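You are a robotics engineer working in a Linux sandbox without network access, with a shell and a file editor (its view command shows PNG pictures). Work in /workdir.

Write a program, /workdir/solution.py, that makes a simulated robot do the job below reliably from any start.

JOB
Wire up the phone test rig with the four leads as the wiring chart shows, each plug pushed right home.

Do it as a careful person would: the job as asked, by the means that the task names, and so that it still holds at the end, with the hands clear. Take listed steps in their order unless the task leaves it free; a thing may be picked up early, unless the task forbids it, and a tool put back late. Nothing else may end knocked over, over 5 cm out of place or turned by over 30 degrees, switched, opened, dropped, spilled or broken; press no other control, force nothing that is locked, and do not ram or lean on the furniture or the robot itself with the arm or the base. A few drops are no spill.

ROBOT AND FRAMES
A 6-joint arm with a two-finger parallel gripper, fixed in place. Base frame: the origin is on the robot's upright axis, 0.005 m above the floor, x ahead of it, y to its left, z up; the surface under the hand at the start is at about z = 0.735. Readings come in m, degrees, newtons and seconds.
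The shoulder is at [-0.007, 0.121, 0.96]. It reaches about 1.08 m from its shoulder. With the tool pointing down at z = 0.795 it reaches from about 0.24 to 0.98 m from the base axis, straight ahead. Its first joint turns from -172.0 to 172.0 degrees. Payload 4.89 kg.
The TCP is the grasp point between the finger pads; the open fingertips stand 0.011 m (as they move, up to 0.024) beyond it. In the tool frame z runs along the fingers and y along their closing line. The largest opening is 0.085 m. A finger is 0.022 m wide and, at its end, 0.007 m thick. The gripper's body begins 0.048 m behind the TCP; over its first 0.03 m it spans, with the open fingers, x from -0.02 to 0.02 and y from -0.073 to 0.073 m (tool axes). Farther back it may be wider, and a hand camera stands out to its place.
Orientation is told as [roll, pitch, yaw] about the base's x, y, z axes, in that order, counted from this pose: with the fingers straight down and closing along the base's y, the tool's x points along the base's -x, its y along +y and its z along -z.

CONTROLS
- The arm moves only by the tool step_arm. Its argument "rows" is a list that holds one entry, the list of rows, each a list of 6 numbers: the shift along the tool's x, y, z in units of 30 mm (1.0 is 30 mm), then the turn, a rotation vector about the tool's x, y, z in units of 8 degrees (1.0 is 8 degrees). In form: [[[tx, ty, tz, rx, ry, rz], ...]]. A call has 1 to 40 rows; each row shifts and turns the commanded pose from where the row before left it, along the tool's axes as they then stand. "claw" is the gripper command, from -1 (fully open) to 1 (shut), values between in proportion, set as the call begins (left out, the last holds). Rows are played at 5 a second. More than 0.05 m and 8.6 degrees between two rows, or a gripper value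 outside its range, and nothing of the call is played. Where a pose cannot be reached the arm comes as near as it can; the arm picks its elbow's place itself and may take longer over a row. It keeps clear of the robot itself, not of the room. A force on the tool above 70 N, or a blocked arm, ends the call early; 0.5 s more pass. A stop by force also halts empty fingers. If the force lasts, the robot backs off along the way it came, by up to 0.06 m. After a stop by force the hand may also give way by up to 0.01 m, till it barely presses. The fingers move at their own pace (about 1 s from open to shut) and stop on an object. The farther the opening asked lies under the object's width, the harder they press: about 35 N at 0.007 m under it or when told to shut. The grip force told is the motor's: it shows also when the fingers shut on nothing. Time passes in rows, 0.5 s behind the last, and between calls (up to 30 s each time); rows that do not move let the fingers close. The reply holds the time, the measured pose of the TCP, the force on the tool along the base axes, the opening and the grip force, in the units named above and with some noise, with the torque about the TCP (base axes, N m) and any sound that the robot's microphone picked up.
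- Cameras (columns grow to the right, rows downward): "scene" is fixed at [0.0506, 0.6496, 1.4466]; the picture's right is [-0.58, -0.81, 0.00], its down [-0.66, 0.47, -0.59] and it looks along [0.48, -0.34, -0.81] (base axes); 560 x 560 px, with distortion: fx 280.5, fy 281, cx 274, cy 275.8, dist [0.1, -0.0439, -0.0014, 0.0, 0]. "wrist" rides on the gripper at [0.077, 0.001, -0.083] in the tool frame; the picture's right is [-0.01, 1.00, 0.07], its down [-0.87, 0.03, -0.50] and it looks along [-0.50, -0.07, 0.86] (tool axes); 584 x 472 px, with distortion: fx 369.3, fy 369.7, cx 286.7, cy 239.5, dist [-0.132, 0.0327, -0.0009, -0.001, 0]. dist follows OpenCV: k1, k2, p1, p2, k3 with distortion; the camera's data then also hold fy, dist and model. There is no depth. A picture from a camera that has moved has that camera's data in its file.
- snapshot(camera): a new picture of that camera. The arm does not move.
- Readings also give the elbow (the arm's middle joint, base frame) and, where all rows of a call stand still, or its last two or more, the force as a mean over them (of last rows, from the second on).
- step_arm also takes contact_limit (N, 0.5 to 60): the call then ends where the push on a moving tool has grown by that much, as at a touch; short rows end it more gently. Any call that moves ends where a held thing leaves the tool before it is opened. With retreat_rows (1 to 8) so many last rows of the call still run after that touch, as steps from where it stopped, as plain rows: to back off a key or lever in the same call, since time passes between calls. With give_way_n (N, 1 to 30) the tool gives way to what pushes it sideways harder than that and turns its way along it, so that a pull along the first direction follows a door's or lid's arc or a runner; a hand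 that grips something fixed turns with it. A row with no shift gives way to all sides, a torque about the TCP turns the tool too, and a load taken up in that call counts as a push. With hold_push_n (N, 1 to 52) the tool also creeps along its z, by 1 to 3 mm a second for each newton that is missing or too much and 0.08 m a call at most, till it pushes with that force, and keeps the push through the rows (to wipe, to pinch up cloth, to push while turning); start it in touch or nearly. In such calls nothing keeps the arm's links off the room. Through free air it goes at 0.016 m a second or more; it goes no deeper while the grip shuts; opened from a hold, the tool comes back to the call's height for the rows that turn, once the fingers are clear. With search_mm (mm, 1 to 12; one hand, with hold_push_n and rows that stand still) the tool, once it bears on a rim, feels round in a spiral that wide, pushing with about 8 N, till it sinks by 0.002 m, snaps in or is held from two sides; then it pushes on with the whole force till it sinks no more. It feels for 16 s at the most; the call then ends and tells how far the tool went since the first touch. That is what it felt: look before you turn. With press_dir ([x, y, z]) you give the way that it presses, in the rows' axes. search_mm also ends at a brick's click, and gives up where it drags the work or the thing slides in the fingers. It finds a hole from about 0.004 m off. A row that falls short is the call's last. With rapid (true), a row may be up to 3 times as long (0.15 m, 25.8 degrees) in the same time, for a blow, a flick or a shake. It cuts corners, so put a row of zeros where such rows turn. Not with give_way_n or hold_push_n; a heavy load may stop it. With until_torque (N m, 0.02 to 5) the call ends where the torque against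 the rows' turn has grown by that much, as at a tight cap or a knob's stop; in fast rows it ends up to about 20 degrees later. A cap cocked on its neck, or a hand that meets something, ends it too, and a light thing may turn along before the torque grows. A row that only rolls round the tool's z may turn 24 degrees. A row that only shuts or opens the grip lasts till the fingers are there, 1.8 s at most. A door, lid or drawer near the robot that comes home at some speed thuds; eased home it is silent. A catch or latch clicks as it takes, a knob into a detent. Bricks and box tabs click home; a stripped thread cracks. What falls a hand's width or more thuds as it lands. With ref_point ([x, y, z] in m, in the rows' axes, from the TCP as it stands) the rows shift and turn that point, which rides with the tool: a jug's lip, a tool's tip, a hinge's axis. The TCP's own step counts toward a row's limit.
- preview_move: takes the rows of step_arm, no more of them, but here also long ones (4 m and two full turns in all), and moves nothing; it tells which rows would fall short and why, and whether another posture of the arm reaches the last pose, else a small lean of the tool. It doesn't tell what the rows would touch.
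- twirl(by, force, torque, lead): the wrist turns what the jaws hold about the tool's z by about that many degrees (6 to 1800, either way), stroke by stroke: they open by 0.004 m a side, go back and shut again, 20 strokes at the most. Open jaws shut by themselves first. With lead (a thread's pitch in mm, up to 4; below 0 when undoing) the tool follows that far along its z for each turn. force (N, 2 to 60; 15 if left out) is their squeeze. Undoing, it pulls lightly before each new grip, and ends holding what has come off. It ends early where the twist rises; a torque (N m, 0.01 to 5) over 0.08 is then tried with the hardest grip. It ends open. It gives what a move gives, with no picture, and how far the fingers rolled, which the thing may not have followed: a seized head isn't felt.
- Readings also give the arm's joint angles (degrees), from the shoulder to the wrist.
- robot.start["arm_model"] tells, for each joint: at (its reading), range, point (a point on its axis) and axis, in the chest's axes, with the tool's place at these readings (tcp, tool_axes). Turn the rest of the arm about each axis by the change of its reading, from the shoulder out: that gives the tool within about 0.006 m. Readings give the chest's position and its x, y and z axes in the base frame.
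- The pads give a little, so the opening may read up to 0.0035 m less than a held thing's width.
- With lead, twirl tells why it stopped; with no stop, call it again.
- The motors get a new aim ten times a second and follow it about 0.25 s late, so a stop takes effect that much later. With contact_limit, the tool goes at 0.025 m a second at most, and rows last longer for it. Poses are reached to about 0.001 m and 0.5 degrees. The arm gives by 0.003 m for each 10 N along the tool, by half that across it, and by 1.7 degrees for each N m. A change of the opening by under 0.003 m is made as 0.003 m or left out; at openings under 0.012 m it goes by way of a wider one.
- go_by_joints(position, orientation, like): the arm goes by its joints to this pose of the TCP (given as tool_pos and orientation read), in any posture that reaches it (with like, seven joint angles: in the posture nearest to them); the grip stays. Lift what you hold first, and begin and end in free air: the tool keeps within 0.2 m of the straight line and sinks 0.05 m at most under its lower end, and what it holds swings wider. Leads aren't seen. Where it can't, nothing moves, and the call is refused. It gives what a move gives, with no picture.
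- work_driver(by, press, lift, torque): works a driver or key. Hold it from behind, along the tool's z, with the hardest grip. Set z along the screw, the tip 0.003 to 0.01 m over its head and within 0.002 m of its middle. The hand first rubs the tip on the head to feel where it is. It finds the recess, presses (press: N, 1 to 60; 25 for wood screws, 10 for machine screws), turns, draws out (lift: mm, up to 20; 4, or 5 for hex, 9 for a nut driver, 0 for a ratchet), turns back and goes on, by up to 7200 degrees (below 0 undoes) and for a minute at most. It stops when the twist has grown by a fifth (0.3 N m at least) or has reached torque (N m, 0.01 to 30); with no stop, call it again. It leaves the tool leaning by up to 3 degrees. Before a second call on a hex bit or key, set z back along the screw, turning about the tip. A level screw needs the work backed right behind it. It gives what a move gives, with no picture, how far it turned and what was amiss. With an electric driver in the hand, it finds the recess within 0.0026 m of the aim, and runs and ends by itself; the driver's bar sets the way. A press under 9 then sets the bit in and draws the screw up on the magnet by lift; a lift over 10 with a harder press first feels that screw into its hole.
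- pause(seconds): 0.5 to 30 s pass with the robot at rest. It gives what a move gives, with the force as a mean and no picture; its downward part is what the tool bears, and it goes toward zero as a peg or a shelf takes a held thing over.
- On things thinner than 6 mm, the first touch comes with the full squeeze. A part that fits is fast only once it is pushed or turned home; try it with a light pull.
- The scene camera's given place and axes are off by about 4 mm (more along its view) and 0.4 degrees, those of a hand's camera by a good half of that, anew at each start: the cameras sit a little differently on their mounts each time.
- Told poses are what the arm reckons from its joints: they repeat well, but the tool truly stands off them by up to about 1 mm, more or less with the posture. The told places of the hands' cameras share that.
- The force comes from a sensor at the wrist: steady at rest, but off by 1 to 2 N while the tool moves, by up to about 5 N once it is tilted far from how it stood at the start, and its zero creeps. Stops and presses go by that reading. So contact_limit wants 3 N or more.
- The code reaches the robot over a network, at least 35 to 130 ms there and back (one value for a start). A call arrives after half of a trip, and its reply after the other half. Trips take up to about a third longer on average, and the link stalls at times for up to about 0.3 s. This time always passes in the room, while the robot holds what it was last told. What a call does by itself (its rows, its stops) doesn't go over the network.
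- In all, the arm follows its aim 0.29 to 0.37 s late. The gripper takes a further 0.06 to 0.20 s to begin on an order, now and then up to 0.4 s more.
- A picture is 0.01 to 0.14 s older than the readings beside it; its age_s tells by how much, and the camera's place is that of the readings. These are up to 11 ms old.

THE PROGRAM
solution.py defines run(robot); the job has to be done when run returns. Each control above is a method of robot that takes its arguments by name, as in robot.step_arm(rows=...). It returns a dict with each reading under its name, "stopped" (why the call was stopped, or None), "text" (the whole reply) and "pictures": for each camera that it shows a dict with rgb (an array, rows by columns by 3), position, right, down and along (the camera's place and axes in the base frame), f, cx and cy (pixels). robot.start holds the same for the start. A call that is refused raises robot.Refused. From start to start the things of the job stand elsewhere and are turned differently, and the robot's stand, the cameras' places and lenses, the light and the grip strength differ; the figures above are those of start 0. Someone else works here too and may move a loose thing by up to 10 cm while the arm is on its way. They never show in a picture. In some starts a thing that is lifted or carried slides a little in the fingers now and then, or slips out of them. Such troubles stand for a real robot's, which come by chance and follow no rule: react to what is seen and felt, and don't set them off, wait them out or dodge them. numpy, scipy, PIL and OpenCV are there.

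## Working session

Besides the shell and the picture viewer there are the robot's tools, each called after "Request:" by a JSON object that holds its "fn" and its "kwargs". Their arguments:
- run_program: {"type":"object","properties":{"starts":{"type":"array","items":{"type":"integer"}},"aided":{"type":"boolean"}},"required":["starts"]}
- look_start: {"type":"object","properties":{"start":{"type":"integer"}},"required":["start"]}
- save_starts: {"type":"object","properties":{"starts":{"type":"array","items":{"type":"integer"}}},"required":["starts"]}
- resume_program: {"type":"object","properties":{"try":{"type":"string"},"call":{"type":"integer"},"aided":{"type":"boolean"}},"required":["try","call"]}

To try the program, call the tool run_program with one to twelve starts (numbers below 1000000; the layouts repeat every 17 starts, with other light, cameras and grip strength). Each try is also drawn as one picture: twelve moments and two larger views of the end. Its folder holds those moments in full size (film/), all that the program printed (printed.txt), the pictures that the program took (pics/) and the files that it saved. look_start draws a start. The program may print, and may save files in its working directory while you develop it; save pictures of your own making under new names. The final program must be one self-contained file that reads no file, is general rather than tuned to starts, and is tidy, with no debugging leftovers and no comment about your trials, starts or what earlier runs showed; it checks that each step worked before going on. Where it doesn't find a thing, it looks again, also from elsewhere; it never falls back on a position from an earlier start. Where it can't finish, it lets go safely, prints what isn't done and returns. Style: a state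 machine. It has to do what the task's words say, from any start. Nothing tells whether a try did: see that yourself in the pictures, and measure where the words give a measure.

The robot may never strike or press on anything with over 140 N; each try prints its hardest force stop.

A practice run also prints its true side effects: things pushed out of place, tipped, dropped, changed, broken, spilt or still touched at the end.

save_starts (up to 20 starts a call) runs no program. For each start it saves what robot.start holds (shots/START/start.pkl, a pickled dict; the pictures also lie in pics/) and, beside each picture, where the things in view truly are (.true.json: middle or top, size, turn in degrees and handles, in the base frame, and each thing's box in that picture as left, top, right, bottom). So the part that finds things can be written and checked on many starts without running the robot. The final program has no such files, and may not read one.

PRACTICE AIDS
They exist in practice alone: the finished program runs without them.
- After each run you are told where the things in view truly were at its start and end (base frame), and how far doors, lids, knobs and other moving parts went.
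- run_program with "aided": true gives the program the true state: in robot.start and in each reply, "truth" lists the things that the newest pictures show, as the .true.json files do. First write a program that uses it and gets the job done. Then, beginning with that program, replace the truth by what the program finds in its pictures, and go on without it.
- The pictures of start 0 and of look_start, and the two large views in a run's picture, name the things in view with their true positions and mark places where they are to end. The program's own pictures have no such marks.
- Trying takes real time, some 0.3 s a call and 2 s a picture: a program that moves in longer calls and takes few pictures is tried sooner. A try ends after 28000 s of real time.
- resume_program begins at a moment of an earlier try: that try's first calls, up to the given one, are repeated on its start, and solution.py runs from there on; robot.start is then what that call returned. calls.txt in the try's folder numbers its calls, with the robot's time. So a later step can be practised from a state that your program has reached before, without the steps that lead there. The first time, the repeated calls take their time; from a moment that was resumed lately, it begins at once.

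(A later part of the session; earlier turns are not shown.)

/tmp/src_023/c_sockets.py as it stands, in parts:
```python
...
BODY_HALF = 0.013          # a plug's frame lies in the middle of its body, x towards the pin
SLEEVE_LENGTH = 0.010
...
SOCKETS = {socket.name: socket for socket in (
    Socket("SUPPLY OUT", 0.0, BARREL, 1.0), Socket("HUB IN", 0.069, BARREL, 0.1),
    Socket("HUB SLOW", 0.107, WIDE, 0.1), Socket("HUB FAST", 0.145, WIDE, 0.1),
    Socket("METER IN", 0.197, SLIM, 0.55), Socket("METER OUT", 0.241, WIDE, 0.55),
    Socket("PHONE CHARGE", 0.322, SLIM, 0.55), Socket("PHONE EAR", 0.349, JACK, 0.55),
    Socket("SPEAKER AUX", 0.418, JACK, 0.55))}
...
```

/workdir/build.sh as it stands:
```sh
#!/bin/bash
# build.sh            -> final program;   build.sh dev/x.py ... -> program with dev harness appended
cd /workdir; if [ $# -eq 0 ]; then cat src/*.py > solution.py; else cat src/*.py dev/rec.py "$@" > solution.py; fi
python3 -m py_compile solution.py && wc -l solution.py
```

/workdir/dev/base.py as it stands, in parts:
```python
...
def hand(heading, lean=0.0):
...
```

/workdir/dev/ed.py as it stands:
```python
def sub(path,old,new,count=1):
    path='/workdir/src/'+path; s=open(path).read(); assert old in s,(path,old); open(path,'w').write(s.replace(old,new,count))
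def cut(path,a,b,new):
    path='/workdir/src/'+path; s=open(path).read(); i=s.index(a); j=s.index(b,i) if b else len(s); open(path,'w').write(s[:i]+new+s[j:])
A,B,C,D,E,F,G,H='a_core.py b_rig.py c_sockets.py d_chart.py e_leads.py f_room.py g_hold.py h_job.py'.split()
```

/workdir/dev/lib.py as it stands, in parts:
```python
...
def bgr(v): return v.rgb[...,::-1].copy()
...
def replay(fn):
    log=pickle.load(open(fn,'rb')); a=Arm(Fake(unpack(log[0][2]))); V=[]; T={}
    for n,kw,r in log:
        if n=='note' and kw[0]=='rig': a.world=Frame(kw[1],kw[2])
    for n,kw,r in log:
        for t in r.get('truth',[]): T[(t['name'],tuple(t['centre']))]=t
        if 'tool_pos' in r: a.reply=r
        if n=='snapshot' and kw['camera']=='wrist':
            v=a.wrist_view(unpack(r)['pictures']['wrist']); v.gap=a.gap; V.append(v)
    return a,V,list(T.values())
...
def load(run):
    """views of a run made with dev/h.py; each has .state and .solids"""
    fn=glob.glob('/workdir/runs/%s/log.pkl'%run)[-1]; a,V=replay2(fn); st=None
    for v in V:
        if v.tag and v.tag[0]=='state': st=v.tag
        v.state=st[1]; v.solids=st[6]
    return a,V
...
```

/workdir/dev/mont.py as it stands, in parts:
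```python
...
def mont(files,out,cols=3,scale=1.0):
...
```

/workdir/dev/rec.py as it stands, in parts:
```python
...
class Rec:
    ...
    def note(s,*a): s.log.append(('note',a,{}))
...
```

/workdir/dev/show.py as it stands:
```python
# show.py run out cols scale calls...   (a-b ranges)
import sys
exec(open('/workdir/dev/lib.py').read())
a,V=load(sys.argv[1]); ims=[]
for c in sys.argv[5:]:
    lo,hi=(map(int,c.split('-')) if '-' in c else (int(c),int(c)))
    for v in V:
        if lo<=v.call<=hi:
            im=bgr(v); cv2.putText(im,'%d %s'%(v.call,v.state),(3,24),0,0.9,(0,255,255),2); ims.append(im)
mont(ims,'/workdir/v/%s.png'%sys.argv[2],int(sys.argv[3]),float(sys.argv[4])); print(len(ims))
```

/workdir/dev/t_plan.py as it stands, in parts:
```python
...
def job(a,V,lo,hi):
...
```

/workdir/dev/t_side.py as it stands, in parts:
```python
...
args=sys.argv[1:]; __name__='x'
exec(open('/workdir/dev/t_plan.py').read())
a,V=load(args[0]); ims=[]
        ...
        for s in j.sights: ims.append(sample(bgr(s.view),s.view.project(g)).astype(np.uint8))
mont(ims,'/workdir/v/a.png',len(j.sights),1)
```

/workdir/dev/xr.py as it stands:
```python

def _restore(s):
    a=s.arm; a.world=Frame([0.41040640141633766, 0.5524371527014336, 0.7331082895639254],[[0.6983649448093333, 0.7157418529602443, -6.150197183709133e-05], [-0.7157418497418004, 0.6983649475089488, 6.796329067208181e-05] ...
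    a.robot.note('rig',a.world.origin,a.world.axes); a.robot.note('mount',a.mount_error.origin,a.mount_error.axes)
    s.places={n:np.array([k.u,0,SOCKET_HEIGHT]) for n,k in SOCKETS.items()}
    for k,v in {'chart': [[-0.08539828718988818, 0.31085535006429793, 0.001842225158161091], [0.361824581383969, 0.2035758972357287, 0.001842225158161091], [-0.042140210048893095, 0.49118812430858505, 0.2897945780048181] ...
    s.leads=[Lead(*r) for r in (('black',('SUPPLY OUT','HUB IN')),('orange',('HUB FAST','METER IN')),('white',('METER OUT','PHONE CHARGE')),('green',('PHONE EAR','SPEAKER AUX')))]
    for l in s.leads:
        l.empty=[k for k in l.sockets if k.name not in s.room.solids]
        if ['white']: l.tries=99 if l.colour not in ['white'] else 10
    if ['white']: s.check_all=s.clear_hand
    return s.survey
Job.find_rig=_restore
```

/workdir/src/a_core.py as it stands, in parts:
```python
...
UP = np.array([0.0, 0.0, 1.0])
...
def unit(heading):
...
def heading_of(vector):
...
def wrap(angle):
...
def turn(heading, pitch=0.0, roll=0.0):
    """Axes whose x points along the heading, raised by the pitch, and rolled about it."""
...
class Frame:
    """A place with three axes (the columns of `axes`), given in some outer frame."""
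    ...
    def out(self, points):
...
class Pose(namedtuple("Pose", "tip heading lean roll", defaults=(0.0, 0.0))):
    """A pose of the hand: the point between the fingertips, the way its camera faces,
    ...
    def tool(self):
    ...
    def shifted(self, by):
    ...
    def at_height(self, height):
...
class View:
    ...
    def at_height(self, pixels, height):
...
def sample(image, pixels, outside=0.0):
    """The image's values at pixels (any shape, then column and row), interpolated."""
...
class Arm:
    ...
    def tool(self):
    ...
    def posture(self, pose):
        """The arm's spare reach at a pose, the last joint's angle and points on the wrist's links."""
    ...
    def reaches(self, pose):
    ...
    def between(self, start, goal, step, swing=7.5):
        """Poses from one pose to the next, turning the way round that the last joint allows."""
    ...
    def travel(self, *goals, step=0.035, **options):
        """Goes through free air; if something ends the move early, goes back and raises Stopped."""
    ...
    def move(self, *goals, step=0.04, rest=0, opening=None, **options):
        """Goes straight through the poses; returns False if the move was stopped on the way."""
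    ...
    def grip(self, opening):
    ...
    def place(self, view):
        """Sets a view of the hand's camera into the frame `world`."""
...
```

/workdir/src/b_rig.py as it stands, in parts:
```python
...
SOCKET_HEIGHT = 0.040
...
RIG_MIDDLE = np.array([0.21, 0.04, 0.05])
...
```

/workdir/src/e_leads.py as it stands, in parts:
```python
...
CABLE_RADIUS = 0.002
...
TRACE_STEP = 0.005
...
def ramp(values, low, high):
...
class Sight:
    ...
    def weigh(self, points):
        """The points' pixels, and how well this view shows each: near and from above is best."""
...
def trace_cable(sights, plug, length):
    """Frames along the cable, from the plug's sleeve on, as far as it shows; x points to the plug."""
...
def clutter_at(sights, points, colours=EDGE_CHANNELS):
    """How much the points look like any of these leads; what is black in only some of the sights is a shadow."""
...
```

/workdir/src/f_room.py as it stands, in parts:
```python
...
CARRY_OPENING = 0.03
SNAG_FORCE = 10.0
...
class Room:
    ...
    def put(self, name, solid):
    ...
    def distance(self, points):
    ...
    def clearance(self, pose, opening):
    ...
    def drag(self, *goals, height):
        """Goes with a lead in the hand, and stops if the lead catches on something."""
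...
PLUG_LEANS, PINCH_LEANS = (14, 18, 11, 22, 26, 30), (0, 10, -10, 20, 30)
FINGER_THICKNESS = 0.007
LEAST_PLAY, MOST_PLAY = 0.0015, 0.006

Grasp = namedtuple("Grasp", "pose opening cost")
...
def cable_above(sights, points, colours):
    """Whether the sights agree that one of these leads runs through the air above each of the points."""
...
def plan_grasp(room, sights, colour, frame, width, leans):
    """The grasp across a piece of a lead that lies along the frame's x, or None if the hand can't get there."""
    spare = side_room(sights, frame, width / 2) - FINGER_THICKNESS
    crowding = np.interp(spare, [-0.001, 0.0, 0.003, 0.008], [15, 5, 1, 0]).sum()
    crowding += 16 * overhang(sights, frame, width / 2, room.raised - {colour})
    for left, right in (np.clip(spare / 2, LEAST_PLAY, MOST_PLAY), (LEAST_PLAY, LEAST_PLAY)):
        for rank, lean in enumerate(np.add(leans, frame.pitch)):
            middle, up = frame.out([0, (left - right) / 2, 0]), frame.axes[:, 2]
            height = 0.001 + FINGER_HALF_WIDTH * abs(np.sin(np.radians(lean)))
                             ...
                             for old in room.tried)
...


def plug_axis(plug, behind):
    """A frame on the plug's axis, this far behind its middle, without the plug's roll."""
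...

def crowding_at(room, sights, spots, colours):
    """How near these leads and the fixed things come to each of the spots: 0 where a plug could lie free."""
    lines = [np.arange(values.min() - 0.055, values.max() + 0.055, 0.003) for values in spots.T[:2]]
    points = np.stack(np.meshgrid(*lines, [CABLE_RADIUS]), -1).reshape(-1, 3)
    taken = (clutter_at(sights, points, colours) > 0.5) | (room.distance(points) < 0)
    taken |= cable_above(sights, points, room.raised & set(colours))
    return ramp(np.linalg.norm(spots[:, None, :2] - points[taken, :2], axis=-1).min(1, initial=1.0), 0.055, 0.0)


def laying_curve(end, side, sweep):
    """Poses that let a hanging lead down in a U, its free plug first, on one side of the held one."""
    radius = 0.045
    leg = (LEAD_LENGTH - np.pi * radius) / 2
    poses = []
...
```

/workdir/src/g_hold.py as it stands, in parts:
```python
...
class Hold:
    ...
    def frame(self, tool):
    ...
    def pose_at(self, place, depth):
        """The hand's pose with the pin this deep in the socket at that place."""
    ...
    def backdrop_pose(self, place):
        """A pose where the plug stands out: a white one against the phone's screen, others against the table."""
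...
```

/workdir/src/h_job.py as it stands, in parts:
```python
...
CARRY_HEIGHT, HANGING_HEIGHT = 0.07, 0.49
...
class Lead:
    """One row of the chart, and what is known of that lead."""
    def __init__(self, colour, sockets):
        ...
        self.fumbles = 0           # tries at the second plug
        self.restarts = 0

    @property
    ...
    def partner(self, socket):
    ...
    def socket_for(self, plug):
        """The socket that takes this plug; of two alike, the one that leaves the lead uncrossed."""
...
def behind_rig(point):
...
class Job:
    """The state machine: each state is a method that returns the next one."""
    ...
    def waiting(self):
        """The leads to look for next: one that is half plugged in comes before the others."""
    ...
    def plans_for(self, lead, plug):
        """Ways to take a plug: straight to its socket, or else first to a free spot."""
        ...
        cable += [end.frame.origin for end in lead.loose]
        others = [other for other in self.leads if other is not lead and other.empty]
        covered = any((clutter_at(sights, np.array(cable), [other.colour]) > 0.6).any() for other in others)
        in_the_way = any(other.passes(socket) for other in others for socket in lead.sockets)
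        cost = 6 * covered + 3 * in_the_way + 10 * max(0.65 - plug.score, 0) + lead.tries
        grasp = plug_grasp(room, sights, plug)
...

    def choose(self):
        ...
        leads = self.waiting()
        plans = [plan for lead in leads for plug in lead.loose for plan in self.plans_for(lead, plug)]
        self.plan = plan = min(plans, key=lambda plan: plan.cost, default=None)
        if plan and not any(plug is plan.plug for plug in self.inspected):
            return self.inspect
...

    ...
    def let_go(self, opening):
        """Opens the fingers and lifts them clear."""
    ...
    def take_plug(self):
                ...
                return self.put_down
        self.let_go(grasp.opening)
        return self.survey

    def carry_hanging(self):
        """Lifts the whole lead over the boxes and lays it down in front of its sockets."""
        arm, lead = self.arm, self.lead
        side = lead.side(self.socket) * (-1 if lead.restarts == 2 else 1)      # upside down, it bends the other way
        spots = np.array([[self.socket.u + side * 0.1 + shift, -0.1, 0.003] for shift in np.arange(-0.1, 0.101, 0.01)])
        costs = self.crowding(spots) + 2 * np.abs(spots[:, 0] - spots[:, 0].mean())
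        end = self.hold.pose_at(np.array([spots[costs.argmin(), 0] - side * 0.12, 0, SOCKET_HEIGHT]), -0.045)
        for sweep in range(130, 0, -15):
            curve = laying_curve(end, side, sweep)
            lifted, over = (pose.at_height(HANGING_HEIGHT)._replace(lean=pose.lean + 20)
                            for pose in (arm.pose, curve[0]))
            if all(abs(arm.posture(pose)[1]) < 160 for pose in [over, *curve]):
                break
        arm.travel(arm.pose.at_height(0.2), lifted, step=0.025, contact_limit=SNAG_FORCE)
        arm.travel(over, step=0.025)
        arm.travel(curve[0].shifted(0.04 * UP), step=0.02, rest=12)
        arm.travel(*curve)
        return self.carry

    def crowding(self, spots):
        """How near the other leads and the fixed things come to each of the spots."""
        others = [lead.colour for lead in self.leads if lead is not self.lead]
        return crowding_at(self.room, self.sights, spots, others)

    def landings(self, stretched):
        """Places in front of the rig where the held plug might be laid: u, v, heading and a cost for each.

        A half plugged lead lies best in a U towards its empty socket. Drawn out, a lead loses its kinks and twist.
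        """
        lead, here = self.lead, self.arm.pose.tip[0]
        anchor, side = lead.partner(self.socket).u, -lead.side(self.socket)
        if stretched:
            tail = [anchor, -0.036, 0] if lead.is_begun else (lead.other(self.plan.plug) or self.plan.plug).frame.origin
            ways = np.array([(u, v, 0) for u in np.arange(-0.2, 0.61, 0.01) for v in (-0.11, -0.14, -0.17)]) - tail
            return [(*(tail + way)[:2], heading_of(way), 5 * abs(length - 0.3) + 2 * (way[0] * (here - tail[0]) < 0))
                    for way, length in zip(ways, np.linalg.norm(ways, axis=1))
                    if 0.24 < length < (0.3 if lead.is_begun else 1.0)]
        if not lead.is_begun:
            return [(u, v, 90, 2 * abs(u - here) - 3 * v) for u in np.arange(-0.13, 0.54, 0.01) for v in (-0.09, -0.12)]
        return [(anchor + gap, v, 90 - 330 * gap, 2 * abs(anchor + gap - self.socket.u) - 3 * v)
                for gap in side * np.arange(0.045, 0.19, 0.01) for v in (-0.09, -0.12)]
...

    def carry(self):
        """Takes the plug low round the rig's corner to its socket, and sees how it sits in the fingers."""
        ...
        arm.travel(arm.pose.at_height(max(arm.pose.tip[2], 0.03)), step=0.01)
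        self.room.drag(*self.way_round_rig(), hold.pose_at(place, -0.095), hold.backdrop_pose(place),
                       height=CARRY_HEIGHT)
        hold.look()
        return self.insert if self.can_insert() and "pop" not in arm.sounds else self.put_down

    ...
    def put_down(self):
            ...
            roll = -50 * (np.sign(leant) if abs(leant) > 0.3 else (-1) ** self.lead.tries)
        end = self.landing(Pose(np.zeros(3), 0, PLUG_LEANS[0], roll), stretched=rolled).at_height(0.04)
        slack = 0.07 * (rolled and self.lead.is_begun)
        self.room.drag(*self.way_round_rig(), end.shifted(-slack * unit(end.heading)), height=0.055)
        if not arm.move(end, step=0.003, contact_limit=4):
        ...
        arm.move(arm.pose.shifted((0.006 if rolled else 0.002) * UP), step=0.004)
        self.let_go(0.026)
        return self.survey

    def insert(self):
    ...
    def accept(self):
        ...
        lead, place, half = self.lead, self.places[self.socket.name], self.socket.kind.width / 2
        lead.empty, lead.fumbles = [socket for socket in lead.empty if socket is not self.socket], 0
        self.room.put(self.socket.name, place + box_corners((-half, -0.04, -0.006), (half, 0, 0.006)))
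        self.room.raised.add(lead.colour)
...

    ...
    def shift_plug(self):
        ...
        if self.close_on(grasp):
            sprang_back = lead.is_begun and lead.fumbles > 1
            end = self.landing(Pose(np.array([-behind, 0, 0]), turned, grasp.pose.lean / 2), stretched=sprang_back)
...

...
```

```bash
cd /workdir && cp -r src src_v5 && python3 - <<'EOF'
exec(open('dev/ed.py').read())
cut(H,'    def carry_hanging(self):','    def carry(self):','''    def carry_hanging(self):
        """Lifts the whole lead over the boxes and lays it down in front of its sockets."""
        arm, lead, side = self.arm, self.lead, self.lead.side(self.socket)
        straight = lead.restarts % 2      # if a U didn't lie well, the lead is drawn out instead
        gap = side * (0.3 if straight else 0.12)
        spots = np.array([[self.socket.u + gap + side * shift, -0.1, 0.003] for shift in np.arange(-0.12, 0.081, 0.01)])
        costs = self.crowding(spots) + 2 * np.abs(spots[:, 0] - spots[:, 0].mean())
        end = self.hold.pose_at(np.array([spots[costs.argmin(), 0] - gap, 0, SOCKET_HEIGHT]), -0.045)
        for sweep in range(90 if straight else 130, 0, -15):
            curve = (laying_line if straight else laying_curve)(end, side, sweep)
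            lifted, over = (pose.at_height(HANGING_HEIGHT)._replace(lean=pose.lean + 20)
                            for pose in (arm.pose, curve[0]))
            if all(abs(arm.posture(pose)[1]) < 160 for pose in [over, *curve]):
                break
        arm.travel(arm.pose.at_height(0.2), lifted, step=0.025, contact_limit=SNAG_FORCE)
        arm.travel(over, step=0.025)
        arm.travel(curve[0].shifted(0.04 * UP), step=0.02, rest=12)
        arm.travel(*curve)
        return self.carry

    def crowding(self, spots):
        """How near the other leads, the fixed things and the table's edges come to each of the spots."""
        others = [lead.colour for lead in self.leads if lead is not self.lead]
        return crowding_at(self.room, self.sights, spots, others)

    def far_end(self):
        """Where the lead's other plug is, or None if that isn't known."""
        if self.lead.is_begun:
            return np.array([self.lead.partner(self.socket).u, -0.036, 0])
        other = self.plan and self.lead.other(self.plan.plug)
        return other.frame.origin * [1, 1, 0] if other else None

    def swung_places(self):
        """Places (u, v, heading, cost) that the chosen plug gets to by a swing about its cable's bend, or a pull.

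        A plug that is pushed against its cable springs back; one that is swung across the other end turns over.
        """
        lead, plug, far_end = self.lead, self.plan.plug, self.far_end()
        cable = [plug_axis(plug, BODY_HALF + SLEEVE_LENGTH), *trace_cable(self.sights, plug, 0.13)]
        bend = cable[-1].out([TRACE_STEP * len(cable) - 0.14, 0, 0]) * [1, 1, 0]
        leg = plug.frame.origin * [1, 1, 0] - bend
        spread = 180 if far_end is None else wrap(heading_of(far_end - bend) - heading_of(leg))
        places = []
        for swing in range(-120, 121, 8):
            for pull in (0, 0.02, 0.04, 0.07, 0.1):
                spot = bend + turn(swing) @ leg + pull * unit(heading_of(leg) + swing)
                way = np.linalg.norm(spot - bend - leg)
                cost = 6 * abs(way - min(0.04 + 0.03 * lead.shifts, 0.13)) + 3 * pull
                cost += 1.5 * ramp(abs(spread) - swing * np.sign(spread), 35, 0) + 2 * max(spot[1], 0)
                if not lead.is_begun or np.linalg.norm(spot - far_end) < 0.29:
                    places.append((*spot[:2], plug.frame.heading + swing, cost))
        return places

    def stretched_places(self):
        """Places in front of the rig where the held plug draws its lead out, which takes kinks and twist from it."""
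        here, far_end = self.arm.pose.tip * [1, 1, 0], self.far_end()
        tail = here if far_end is None else far_end
        ways = np.array([(u, v, 0) for u in np.arange(-0.2, 0.61, 0.01) for v in (-0.09, -0.12, -0.15)]) - tail
        return [(*(tail + way)[:2], heading_of(way), 5 * abs(length - 0.3) + 2 * (way[0] * (here - tail)[0] < 0))
                for way, length in zip(ways, np.linalg.norm(ways, axis=1))
                if 0.24 < length < (0.3 if self.lead.is_begun else 1.0)]

    def front_places(self):
        """Places in front of the rig for the held plug; a half plugged lead lies best in a wide U."""
        lead, here = self.lead, self.arm.pose.tip[0]
        if not lead.is_begun:
            return [(u, v, 90, 2 * abs(u - here) - 3 * v) for u in np.arange(-0.13, 0.54, 0.01) for v in (-0.09, -0.12)]
        return [(self.far_end()[0] + gap, v, 90 - 330 * gap, 3 * abs(abs(gap) - 0.15) - 3 * v)
                for gap in -lead.side(self.socket) * np.arange(0.045, 0.22, 0.01) for v in (-0.09, -0.12)]

    def landing(self, hand, places):
        """The pose that lays the held plug at the best of the places; `hand` is the hand's pose in its frame."""
        places = np.array(places)
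        spots = np.c_[places[:, :2], np.full(len(places), 0.003)]
        choices = [(cost + abs(swing) / 75, spot, heading + swing) for swing in range(-75, 76, 25)
                   for cost, spot, heading in zip(places[:, 3] + self.crowding(spots), spots, places[:, 2])]
        for _, spot, heading in sorted(choices, key=lambda choice: choice[0]):
            pose = hand._replace(tip=spot + turn(heading) @ hand.tip, heading=heading + hand.heading).at_height(0.006)
            takings = [Pose(spot, heading + swing, PLUG_LEANS[0]) for swing in (-25, 0, 25)]
            if all(self.arm.reaches(p) and self.room.clearance(p, CARRY_OPENING) > 0.008
                   for p in [pose, pose.at_height(CARRY_HEIGHT), *takings]):
                return pose
        return Pose(min(choices, key=lambda choice: choice[0])[1], 90).at_height(0.006)

    def way_round_rig(self, goal):
        """The poses that take the hand to a goal, round the nearer end of the boxes if they stand in between."""
        u, v, _ = self.arm.pose.tip
        wide = RIG_MIDDLE[0] + np.sign(u - RIG_MIDDLE[0]) * max(abs(u - RIG_MIDDLE[0]), 0.31)
        corners = [(wide, max(v, 0.16))] * behind_rig((u, v)) + [(wide, -0.11)]
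        beside = v > -0.06 and abs(u - RIG_MIDDLE[0]) > 0.25 > abs(goal.tip[0] - RIG_MIDDLE[0])
        needed = goal.tip[1] < 0 and (beside or behind_rig((u, v)))
        return [self.arm.pose._replace(tip=np.array([*corner, 0])) for corner in corners if needed] + [goal]

''')
sub(H,'''        self.room.drag(*self.way_round_rig(), hold.pose_at(place, -0.095), hold.backdrop_pose(place),
                       height=CARRY_HEIGHT)
''','''        self.room.drag(*self.way_round_rig(hold.pose_at(place, -0.095)), hold.backdrop_pose(place), height=CARRY_HEIGHT)
''')
sub(H,'''        end = self.landing(Pose(np.zeros(3), 0, PLUG_LEANS[0], roll), stretched=rolled).at_height(0.04)
''','''        places = self.stretched_places() if rolled else self.front_places()
        end = self.landing(Pose(np.zeros(3), 0, PLUG_LEANS[0], roll), places).at_height(0.04)
''')
sub(H,'''self.room.drag(*self.way_round_rig(), end.shifted(-slack * unit(end.heading)), height=0.055)''','''self.room.drag(*self.way_round_rig(end.shifted(-slack * unit(end.heading))), height=0.055)''')
sub(H,'''        self.let_go(0.026)
        return self.survey
''','''        arm.grip(0.026)
        if rolled:      # the lower finger is drawn out sideways, or it would set the plug up again
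            arm.move(arm.pose.shifted(0.02 * unit(end.heading - 90 * np.sign(roll))), step=0.004)
        self.let_go(0.026)
        return self.survey
''')
cut(H,'''            sprang_back = lead.is_begun''','''        self.let_go(grasp.opening)
        return self.survey

    def recover''','''            lead.shifts += 1
            places = self.swung_places() + [(*place[:3], place[3] + 1.5) for place in self.front_places()]
            end = self.landing(Pose(np.array([-behind, 0, 0]), turned, grasp.pose.lean / 2), places)
            lift = 0.3 * behind * unit(end.heading - turned) + max(0.024, 0.5 * behind) * UP
            self.room.drag(*self.way_round_rig(end.shifted(lift)), height=0.03)
            arm.travel(end, step=0.008)
''')
sub(H,'''        self.restarts = 0
''','''        self.shifts = self.restarts = 0
''')
sub(H,'''        lead.empty, lead.fumbles = [socket for socket in lead.empty if socket is not self.socket], 0
''','''        lead.empty = [socket for socket in lead.empty if socket is not self.socket]
        lead.fumbles = lead.shifts = 0
''')
sub(F,'''np.interp(spare, [-0.001, 0.0, 0.003, 0.008], [15, 5, 1, 0])''','''np.interp(spare, [0.0, 0.002, 0.005, 0.009], [15, 5, 1, 0])''')
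sub(F,'''np.clip(spare / 2, LEAST_PLAY''','''np.clip(spare / 2 - 0.0015, LEAST_PLAY''')
sub(F,'''    """How near these leads and the fixed things come to each of the spots: 0 where a plug could lie free."""''','''    """How near these leads, the fixed things and the table's edges come to the spots: 0 where a plug lies free."""''')
sub(F,'''    return ramp(np.linalg.norm(spots[:, None, :2] - points[taken, :2], axis=-1).min(1, initial=1.0), 0.055, 0.0)
''','''    nearest = np.linalg.norm(spots[:, None, :2] - points[taken, :2], axis=-1).min(1, initial=1.0)
    return ramp(nearest, 0.055, 0.0) + 40 * np.linalg.norm(spots[:, :2] - np.clip(spots[:, :2], *LAYING_AREA), axis=1)
''')
sub(F,'''FINGER_THICKNESS = 0.007
''','''FINGER_THICKNESS = 0.007
LAYING_AREA = ((-0.22, -0.15), (0.59, 0.22))
''')
s=open('src/f_room.py').read().rstrip('\n')+'''


def laying_line(end, side, sweep):
    """Poses that let a hanging lead down along the rig's front, and draw it straight from one side."""
    return [Pose(end.tip + [side * along, -0.025, np.interp(along, [0.03, 0.23, 0.33], [0.03, 0.225, 0.31])],
                 90 + side * sweep, end.lean) for along in np.arange(0.33, -0.03, -0.0075)]


'''
open('src/f_room.py','w').write(s)
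EOF
python3 - <<'EOF'
exec(open('/workdir/dev/lib.py').read())
p=Pose(np.zeros(3),0,14,50); print(p.tool().origin, unit(0-90))
EOF
cat > dev/t_shift.py <<'EOF'
# t_shift.py RUN:CALL ... : planned landing of shifts, drawn on a top view
import sys,io,contextlib
args=sys.argv[1:]; __name__='x'
exec(open('/workdir/dev/t_plan.py').read())
ims=[]; last=None
def top(j,c,half=0.2,px=0.0012):
    g=np.stack(np.meshgrid(c[0]+np.arange(-half,half,px),c[1]-np.arange(-half,half,px),[0.004]),-1)[:,:,0]; T=0;W=1e-9
    for s in j.sights:
        p,w=s.weigh(g); T=T+w[...,None]*sample(bgr(s.view),p); W=W+w
    return (T/W[...,None]).astype(np.uint8),lambda p:(int((p[0]-c[0]+half)/px),int((c[1]+half-p[1])/px))
for x in args:
    run,c=x.split(':'); c=int(c); run='0'+run.replace('/','_start')
    if run!=last: a,V=load(run); last=run
    W=[v for v in V if v.call<=c]; k=len(W)
    while W[k-1].state in('survey','inspect'): k-=1
    with contextlib.redirect_stdout(io.StringIO()): j=job(a,V,W[k].call,c)
    P=[q for l in j.waiting() for p in l.loose for q in j.plans_for(l,p)]; q=min(P,key=lambda q:q.cost)
    im,px=top(j,q.plug.frame.origin-0.05*unit(q.plug.frame.heading)); g=q.grasp or q.pinch.grasp
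    cv2.circle(im,px(g.pose.tip),5,(255,0,255),1); txt='%s %.1f'%(x,q.cost)
    if q.pinch:
        j.plan=q; j.socket=q.lead.socket_for(q.plug); a.aim=a.world@g.pose.tool(); q.lead.shifts=1; t=time.time()
        places=j.swung_places()+[(*p[:3],p[3]+1.5) for p in j.front_places()]
        e=j.landing(Pose(np.array([-q.pinch.behind,0,0]),q.pinch.turned,g.pose.lean/2),places); d=unit(e.heading-q.pinch.turned)
        cv2.arrowedLine(im,px(e.tip),px(e.tip+(q.pinch.behind+.02)*d),(255,0,0),2); cv2.line(im,px(g.pose.tip),px(e.tip),(255,0,255)); txt+=' %.1fs'%(time.time()-t)
    cv2.putText(im,txt,(3,14),0,0.5,(0,255,255)); ims.append(im)
mont(ims,'/workdir/v/a.png',5,0.9)
EOF
python3 dev/s.py $(ls runs | grep -E '^02[34]_') | awk '/^==/{r=$2; sub(/_start/,"/",r); r=substr(r,2)} / P0\./{printf "%s:%s ",r,$1}'
```

```text
[-0.0038 -0.0186  0.0152] [ 0. -1.  0.]
23/18:176 23/18:327 23/22:327 23/22:352 23/22:421 23/22:479 23/22:501 23/25:219 23/25:308 23/25:337 23/26:316 23/26:376 23/27:291 23/28:235 23/28:264 23/30:336 23/31:415 23/31:571 23/31:705 23/31:730 23/31:861 23/32:244 23/32:358 23/32:381 23/32:398 23/32:415 23/33:240 23/33:269 23/33:296 23/33:390 23/33:411 23/33:428 24/200:337 24/202:257 24/202:374 24/203:261 24/203:390 24/204:323 24/204:348 24/204:373 24/204:398 24/205:263 24/205:487 24/206:328 24/206:398 24/206:480 24/206:506 24/207:267 24/207:330 24/208:342 24/208:367 24/25:211 24/25:228 24/25:317 24/25:442 24/25:461 24/25:480 24/25:499 24/25:516 24/25:585 24/25:602 24/25:717 24/25:734 24/25:839 24/31:264 24/31:281 24/31:340 24/31:357 
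```

```bash
cd /workdir && time python3 dev/t_shift.py 23/18:176 23/18:327 23/22:327 23/22:479 23/25:308 23/26:316 23/26:376 23/27:291 23/28:235 23/28:264 23/30:336 23/32:244 23/32:358 23/33:240 24/203:261 24/204:323 24/206:328 24/206:398 24/207:267 24/207:330
```

```text
real	3m45.743s
user	3m56.572s
sys	0m4.493s
```

View /workdir/v/a.png

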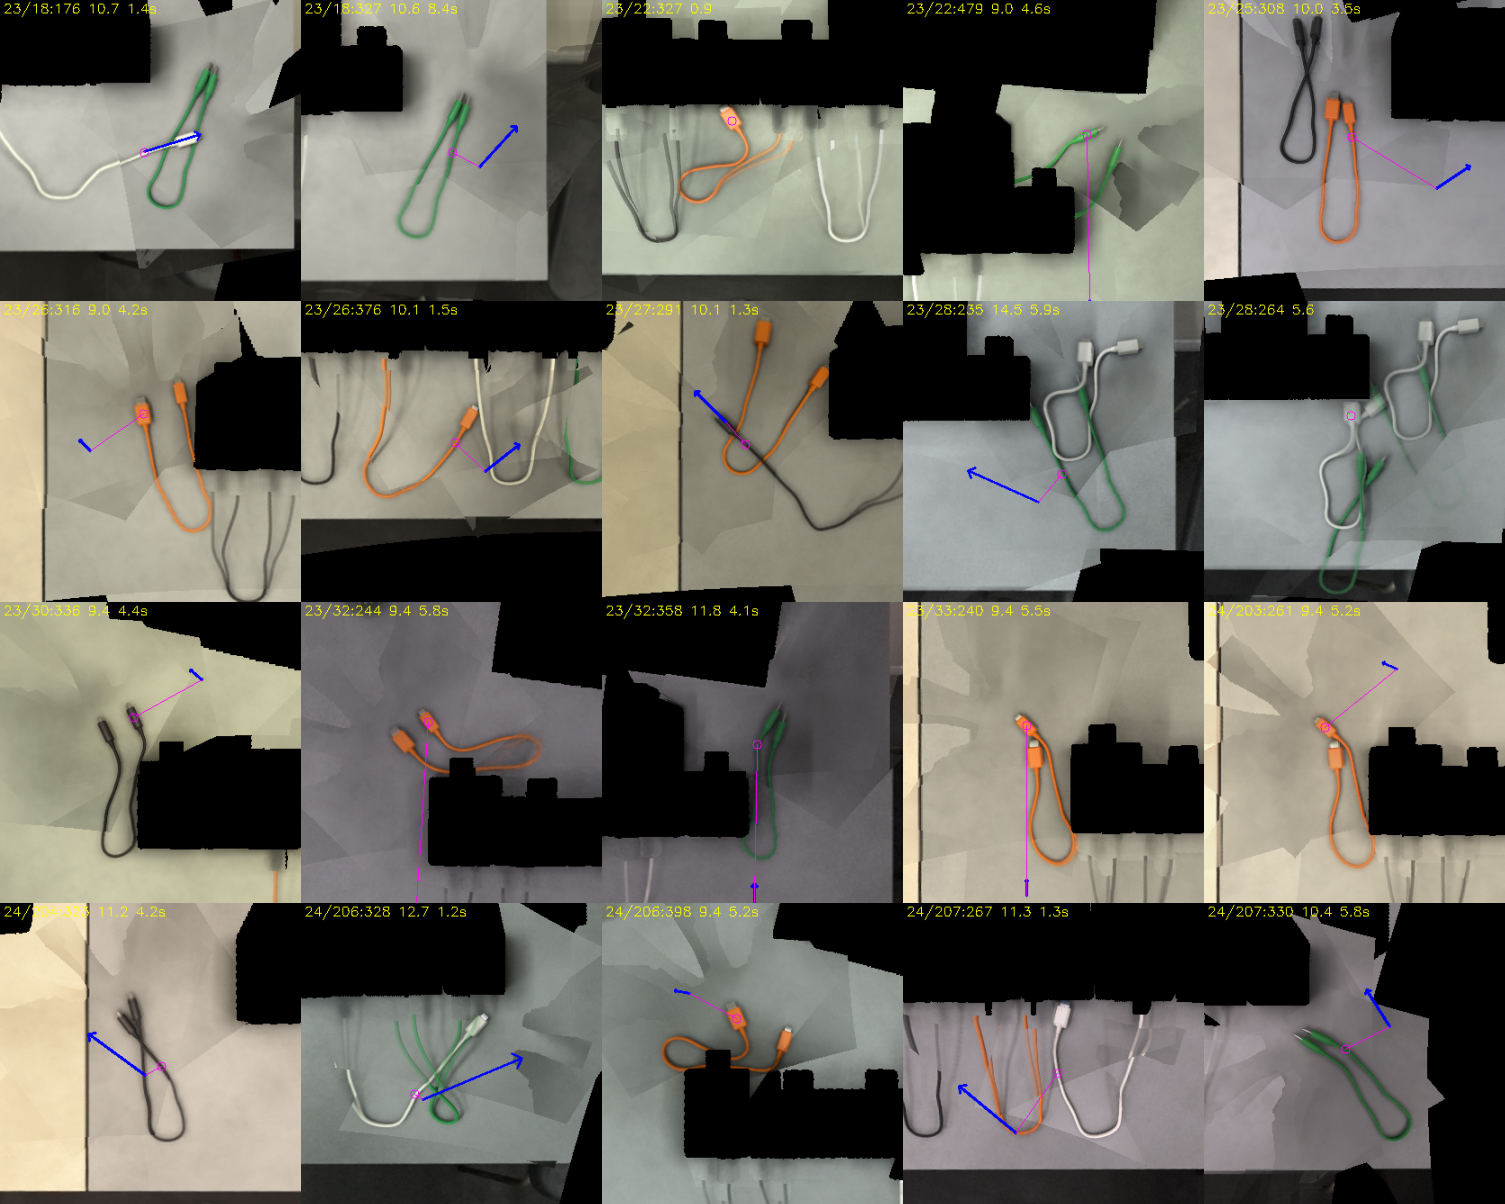

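```bash
cd /workdir && python3 - <<'EOF'
exec(open('dev/ed.py').read())
cut(F,'def crowding_at','def laying_curve','''def crowding_at(room, sights, spots, colours):
    """How near these leads, the fixed things and the table's edges come to the spots: 0 where a plug lies free."""
    cell, low, high = 0.003, spots.min(0) - 0.055, spots.max(0) + 0.055
    points = np.stack(np.meshgrid(*map(np.arange, low[:2], high[:2], (cell, cell)), [CABLE_RADIUS]), -1)[:, :, 0]
    taken = (clutter_at(sights, points, colours) > 0.5) | (room.distance(points) < 0)
    taken |= cable_above(sights, points, room.raised & set(colours))
    taken[0, 0] = True
    nearest = sample(ndimage.distance_transform_edt(~taken) * cell, (spots - low)[:, :2] / cell)
    outside = np.linalg.norm(spots[:, :2] - np.clip(spots[:, :2], *LAYING_AREA), axis=1)
    return 3 * ramp(nearest, 0.055, 0.0) ** 2 + 40 * outside


''')
sub(H,'''                if not lead.is_begun or np.linalg.norm(spot - far_end) < 0.29:''','''                if way > 0.03 and (not lead.is_begun or np.linalg.norm(spot - far_end) < 0.29):''')
sub(H,'''+ 2 * max(spot[1], 0)''','''+ max(spot[1], 0)''')
sub(H,'''costs = self.crowding(spots) + 2 * np.abs''','''costs = self.crowding(spots) + 4 * np.abs''')
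sub(H,'''            places = self.swung_places() + [(*place[:3], place[3] + 1.5) for place in self.front_places()]
''','''            places = self.swung_places() + self.front_places()
''')
sub(H,'''            return [(u, v, 90, 2 * abs(u - here) - 3 * v) for u in np.arange(-0.13, 0.54, 0.01) for v in (-0.09, -0.12)]
        return [(self.far_end()[0] + gap, v, 90 - 330 * gap, 3 * abs(abs(gap) - 0.15) - 3 * v)
''','''            return [(u, v, 90, 2 + 2 * abs(u - here) - 3 * v)
                    for u in np.arange(-0.13, 0.54, 0.01) for v in (-0.09, -0.12)]
        return [(self.far_end()[0] + gap, v, 90 - 330 * gap, 0.3 + 6 * abs(abs(gap) - 0.15) - 3 * v)
''')
EOF
sed -i 's/places=j.swung_places()+.*/places=j.swung_places()+j.front_places()/' dev/t_shift.py
time python3 dev/t_shift.py 23/18:176  23/22:327 23/22:479 23/25:308  23/26:376 23/27:291 23/28:235  23/32:244 23/32:358 23/33:240 23/33:390 24/206:328  24/207:267 24/208:342 24/25:442
```

```text
real	2m12.807s
user	2m10.542s
sys	0m2.738s
```

View /workdir/v/a.png

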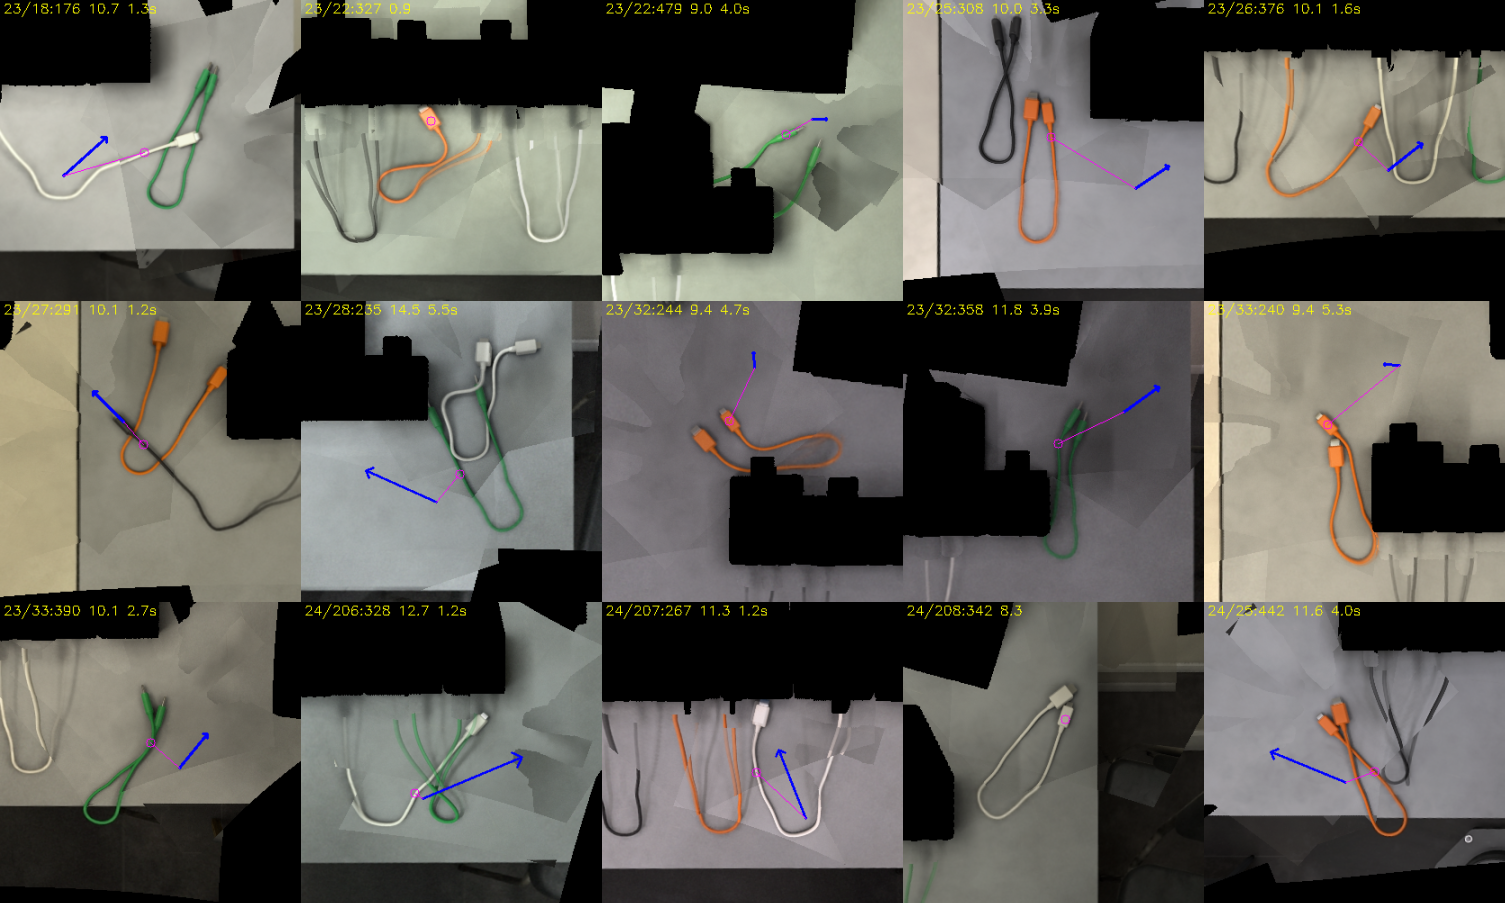

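```bash
cd /workdir && python3 - <<'EOF'
exec(open('dev/ed.py').read())
sub(H,'''        others = [other for other in self.leads if other is not lead and other.empty]
''','''        others = [other for other in self.leads if other is not lead and other.empty and not lead.is_begun]
''')
sub(H,'6 * covered + 3 * in_the_way','6 * covered + 14 * in_the_way')
sub(H,'''        plans = [plan for lead in leads for plug in lead.loose for plan in self.plans_for(lead, plug)]
        self.plan = plan = min(plans, key=lambda plan: plan.cost, default=None)
''','''        plans = [min((plan for plug in lead.loose for plan in self.plans_for(lead, plug)),
                     key=lambda plan: plan.cost, default=None) for lead in leads]
        # a lead that has to be laid down from the air goes early, while the table is still free
        self.plan = plan = min(filter(None, plans), key=lambda plan: plan.cost - 5 * plan.hanging, default=None)
''')
sub(H,'''        spots = np.array([[self.socket.u + gap + side * shift, -0.1, 0.003] for shift in np.arange(-0.12, 0.081, 0.01)])
        costs = self.crowding(spots) + 4 * np.abs(spots[:, 0] - spots[:, 0].mean())
        end = self.hold.pose_at(np.array([spots[costs.argmin(), 0] - gap, 0, SOCKET_HEIGHT]), -0.045)
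''','''        shifts = np.arange(-0.07, 0.071, 0.01)
        costs = self.crowding(np.array([[self.socket.u + gap + shift, -0.1, 0.003] for shift in shifts]))
        shift = shifts[np.argmin(costs + 4 * np.abs(shifts))] * (1 if straight else 1.8)      # a U half springs back
        end = self.hold.pose_at(np.array([self.socket.u + shift, 0, SOCKET_HEIGHT]), -0.045)
''')
EOF
cat > dev/mk_resume.py <<'EOF'
# mk_resume.py RUN:CALL[:colour[:tries]] ... -> dev/xr.py (several states, keyed by robot time); then ./build.sh dev/h.py dev/xr.py
import sys
exec(open('/workdir/dev/lib.py').read())
S={}
for x in sys.argv[1:]:
    run,call,col,tries=(x.split(':')+['','12'][len(x.split(':'))-2:]); call=int(call)
    log=pickle.load(open('/workdir/runs/%s/log.pkl'%run,'rb')); c=0
    for n,kw,r in log:
        if n not in('note','start'): c+=1
        if c>call: break
        if n=='note' and kw[0]=='state': st=kw
        if 'tool_pos' in r: pos=r['tool_pos']; t=r['t']
        if n not in('note','start'): last=n
    print(x,last,t)
    S[t]=([np.asarray(q).tolist() for q in st[2:6]],{k:v.tolist() for k,v in st[6].items() if isinstance(k,str)},col,int(tries))
open('/workdir/dev/xr.py','w').write('''
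_S=%r
def _restore(s):
    a=s.arm; F,solids,col,tries=_S[min(_S,key=lambda t:abs(t-a.reply['t']))]; a.world=Frame(*F[:2]); a.mount_error=Frame(*F[2:])
    a.robot.note('rig',a.world.origin,a.world.axes); a.robot.note('mount',a.mount_error.origin,a.mount_error.axes)
    s.places={n:np.array([k.u,0,SOCKET_HEIGHT]) for n,k in SOCKETS.items()}
    for k,v in solids.items(): s.room.put(k,np.array(v))
    s.leads=[Lead(*r) for r in (('black',('SUPPLY OUT','HUB IN')),('orange',('HUB FAST','METER IN')),('white',('METER OUT','PHONE CHARGE')),('green',('PHONE EAR','SPEAKER AUX')))]
    for l in s.leads:
        l.empty=[k for k in l.sockets if k.name not in s.room.solids]
        if col: l.tries=99 if l.colour not in col else tries
    s.room.raised={l.colour for l in s.leads if len(l.empty)<2}
    if col: s.check_all=s.clear_hand
    return s.survey
Job.find_rig=_restore
'''%S)
EOF
for r in 024_start25 024_start206 023_start31; do grep -E '^[0-9]+ t[0-9]+ (CHOOSE|UNPLUG|PUT_DOWN|TAKE)' runs/$r/out.txt | awk '$1>560{printf "%s:%s ",$1,substr($3,1,2)}'; echo; done
python3 dev/show.py 024_start206 b 4 0.5 582 652 720 749;  python3 dev/show.py 024_start25 c 4 0.5 623 640-650 713 814; python3 dev/mont.py v/a.png 1 1 v/b.png v/c.png
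```

```text
581:CH 585:CH 598:CH 602:CH 623:CH 627:CH 627:TA 634:PU 652:CH 656:CH 656:UN 713:CH 717:CH 730:CH 734:CH 742:PU 752:CH 756:CH 756:UN 814:CH 818:CH 818:TA 825:PU 835:CH 839:CH 852:CH 856:CH 856:TA 863:PU 870:CH 874:CH 874:UN 
590:CH 600:CH 600:UN 660:CH 670:CH 670:UN 720:CH 724:CH 724:TA 731:PU 749:CH 753:CH 753:TA 760:PU 778:CH 782:CH 782:UN 
567:CH 571:CH 584:CH 588:CH 588:UN 596:PU 614:CH 618:CH 618:TA 625:PU 643:CH 647:CH 647:TA 654:PU 672:CH 676:CH 676:TA 683:PU 701:CH 705:CH 726:CH 730:CH 751:CH 779:CH 783:CH 793:CH 797:CH 797:UN 835:CH 839:CH 839:TA 846:PU 857:CH 861:CH 874:CH 878:CH 878:TA 885:PU 895:CH 899:CH 899:UN 937:CH 941:CH 941:TA 
4
7
```

View /workdir/v/a.png

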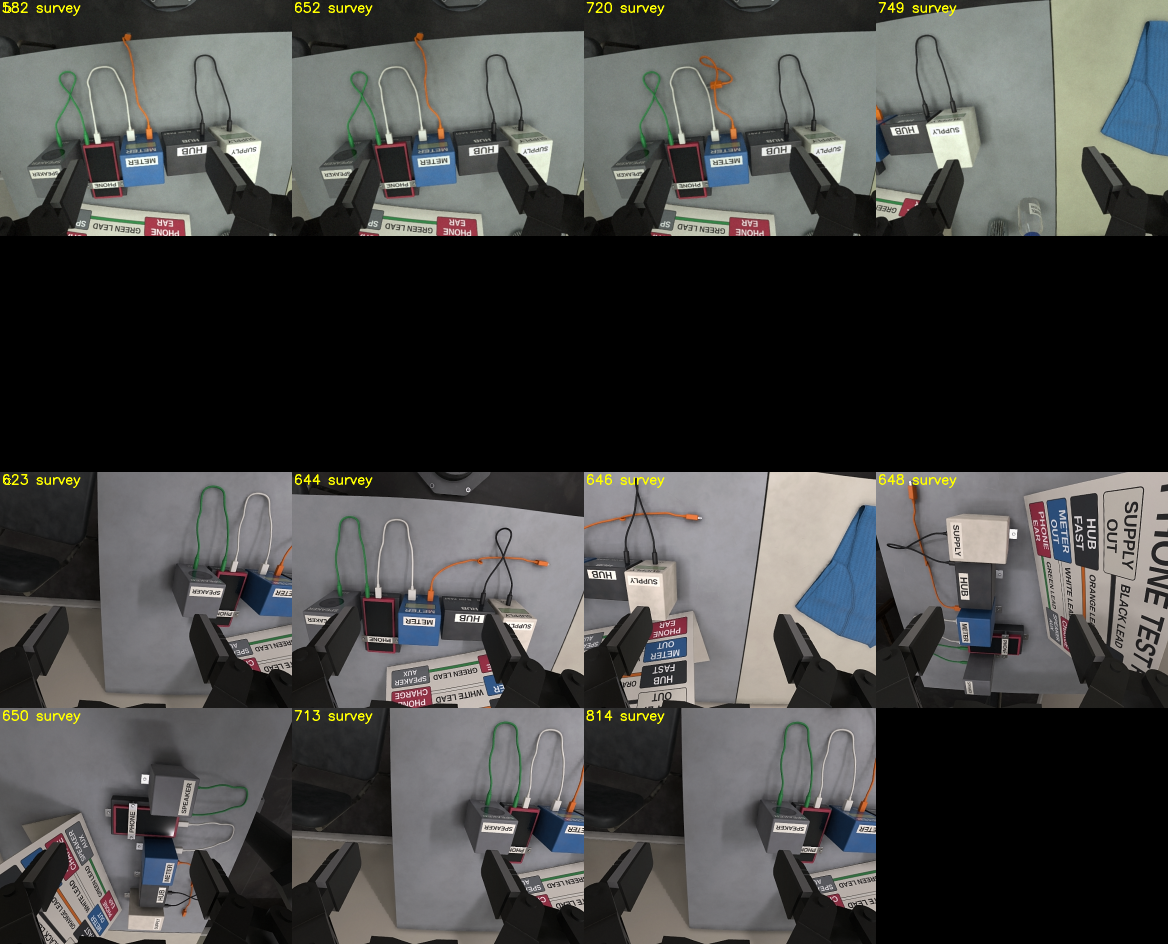

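```bash
cd /workdir && python3 dev/mk_resume.py 024_start206:582:orange:8 024_start25:623:orange:12 024_start206:720:orange:12 && ./build.sh dev/h.py dev/xr.py
```

```text
024_start206:582:orange:8 snapshot 1225.8
024_start25:623:orange:12 snapshot 1179.7
024_start206:720:orange:12 snapshot 1554.3
2100 solution.py
```

Request:
{"fn": "resume_program", "kwargs": {"try": "024_start25", "call": 623}}

```text
start 25: the program ran to its end; ended at 1608 s after 194 calls; force stops 0; side effects: none; picture: runs/025_start25/film.png
truly, at the start (base frame, m): black lead middle [0.219, 0.618, 0.745]; black barrel plug middle [0.304, 0.681, 0.748], turned -50.0 degrees; black barrel plug middle [0.283, 0.692, 0.747], turned -34.0 degrees; orange lead middle [0.183, 0.506, 0.744]; orange wide plug middle [0.247, 0.589, 0.747], turned -49.0 degrees; orange slim plug middle [0.259, 0.57, 0.746], turned -34.0 degrees; white lead middle [0.751, 0.128, 0.744]; white wide plug middle [0.777, 0.23, 0.747], turned -26.0 degrees; green lead middle [0.64, 0.074, 0.744]
truly, at the end (base frame, m): black lead middle [0.282, 0.393, 0.77]; black barrel plug middle [0.371, 0.443, 0.781], turned -43.0 degrees; black barrel plug middle [0.321, 0.49, 0.781], turned 134.0 degrees; orange lead middle [0.375, 0.316, 0.766]; orange wide plug middle [0.428, 0.392, 0.781], turned -43.0 degrees; orange slim plug middle [0.465, 0.355, 0.781], turned -42.0 degrees; white lead middle [0.461, 0.225, 0.762]; white wide plug middle [0.498, 0.326, 0.781], turned -42.0 degrees; white slim plug middle [0.557, 0.27, 0.781], turned -43.0 degrees; green lead middle [0.54, 0.152, 0.763]; green jack plug middle [0.579, 0.255, 0.781], turned -43.0 degrees; green jack plug middle [0.63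, 0.208, 0.781], turned -43.0 degrees
left [] tries [99, 18, 99, 99] cpu 31
```

Request:
{"fn": "resume_program", "kwargs": {"try": "024_start206", "call": 582}}

```text
start 206: the program ran to its end; ended at 1834 s after 264 calls; force stops 0; side effects: none; picture: runs/026_start206/film.png
truly, at the start (base frame, m): black lead middle [0.524, 0.553, 0.74]; black barrel plug middle [0.587, 0.631, 0.743], turned -59.0 degrees; black barrel plug middle [0.609, 0.615, 0.743], turned -57.0 degrees; orange lead middle [0.681, 0.505, 0.742]; orange wide plug middle [0.739, 0.513, 0.743], turned -28.0 degrees; orange slim plug middle [0.753, 0.445, 0.742], turned -71.0 degrees; white lead middle [0.982, -0.094, 0.738]; white wide plug middle [0.97, 0.005, 0.743], turned -13.0 degrees; white slim plug middle [1.025, 0.009, 0.742], turned -12.0 degrees; green lead middle [0.94, -0.015, 0.741]; green jack plug middle [0.994, 0.067, 0.742], turned -33.0 degrees; green jack plug middle [0.978, 0.089, 0.742], turned -11.0 degrees
truly, at the end (base frame, m): black lead middle [0.52, 0.318, 0.758]; black barrel plug middle [0.572, 0.415, 0.777], turned -51.0 degrees; black barrel plug middle [0.614, 0.361, 0.777], turned -52.0 degrees; orange lead middle [0.605, 0.238, 0.763]; orange wide plug middle [0.661, 0.3, 0.777], turned -52.0 degrees; orange slim plug middle [0.692, 0.258, 0.777], turned 129.0 degrees; white lead middle [0.67, 0.128, 0.759]; white wide plug middle [0.72, 0.225, 0.777], turned -52.0 degrees; white slim plug middle [0.769, 0.16, 0.778], turned -52.0 degrees; green lead middle [0.731, 0.057, 0.76]; green jack plug middle [0.831, 0.087, 0.777], turned -52.0 degrees; green jack plug middle [0.789, 0.141, 0.777], turned -52.0 degrees
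left [] tries [99, 19, 99, 99] cpu 41
```

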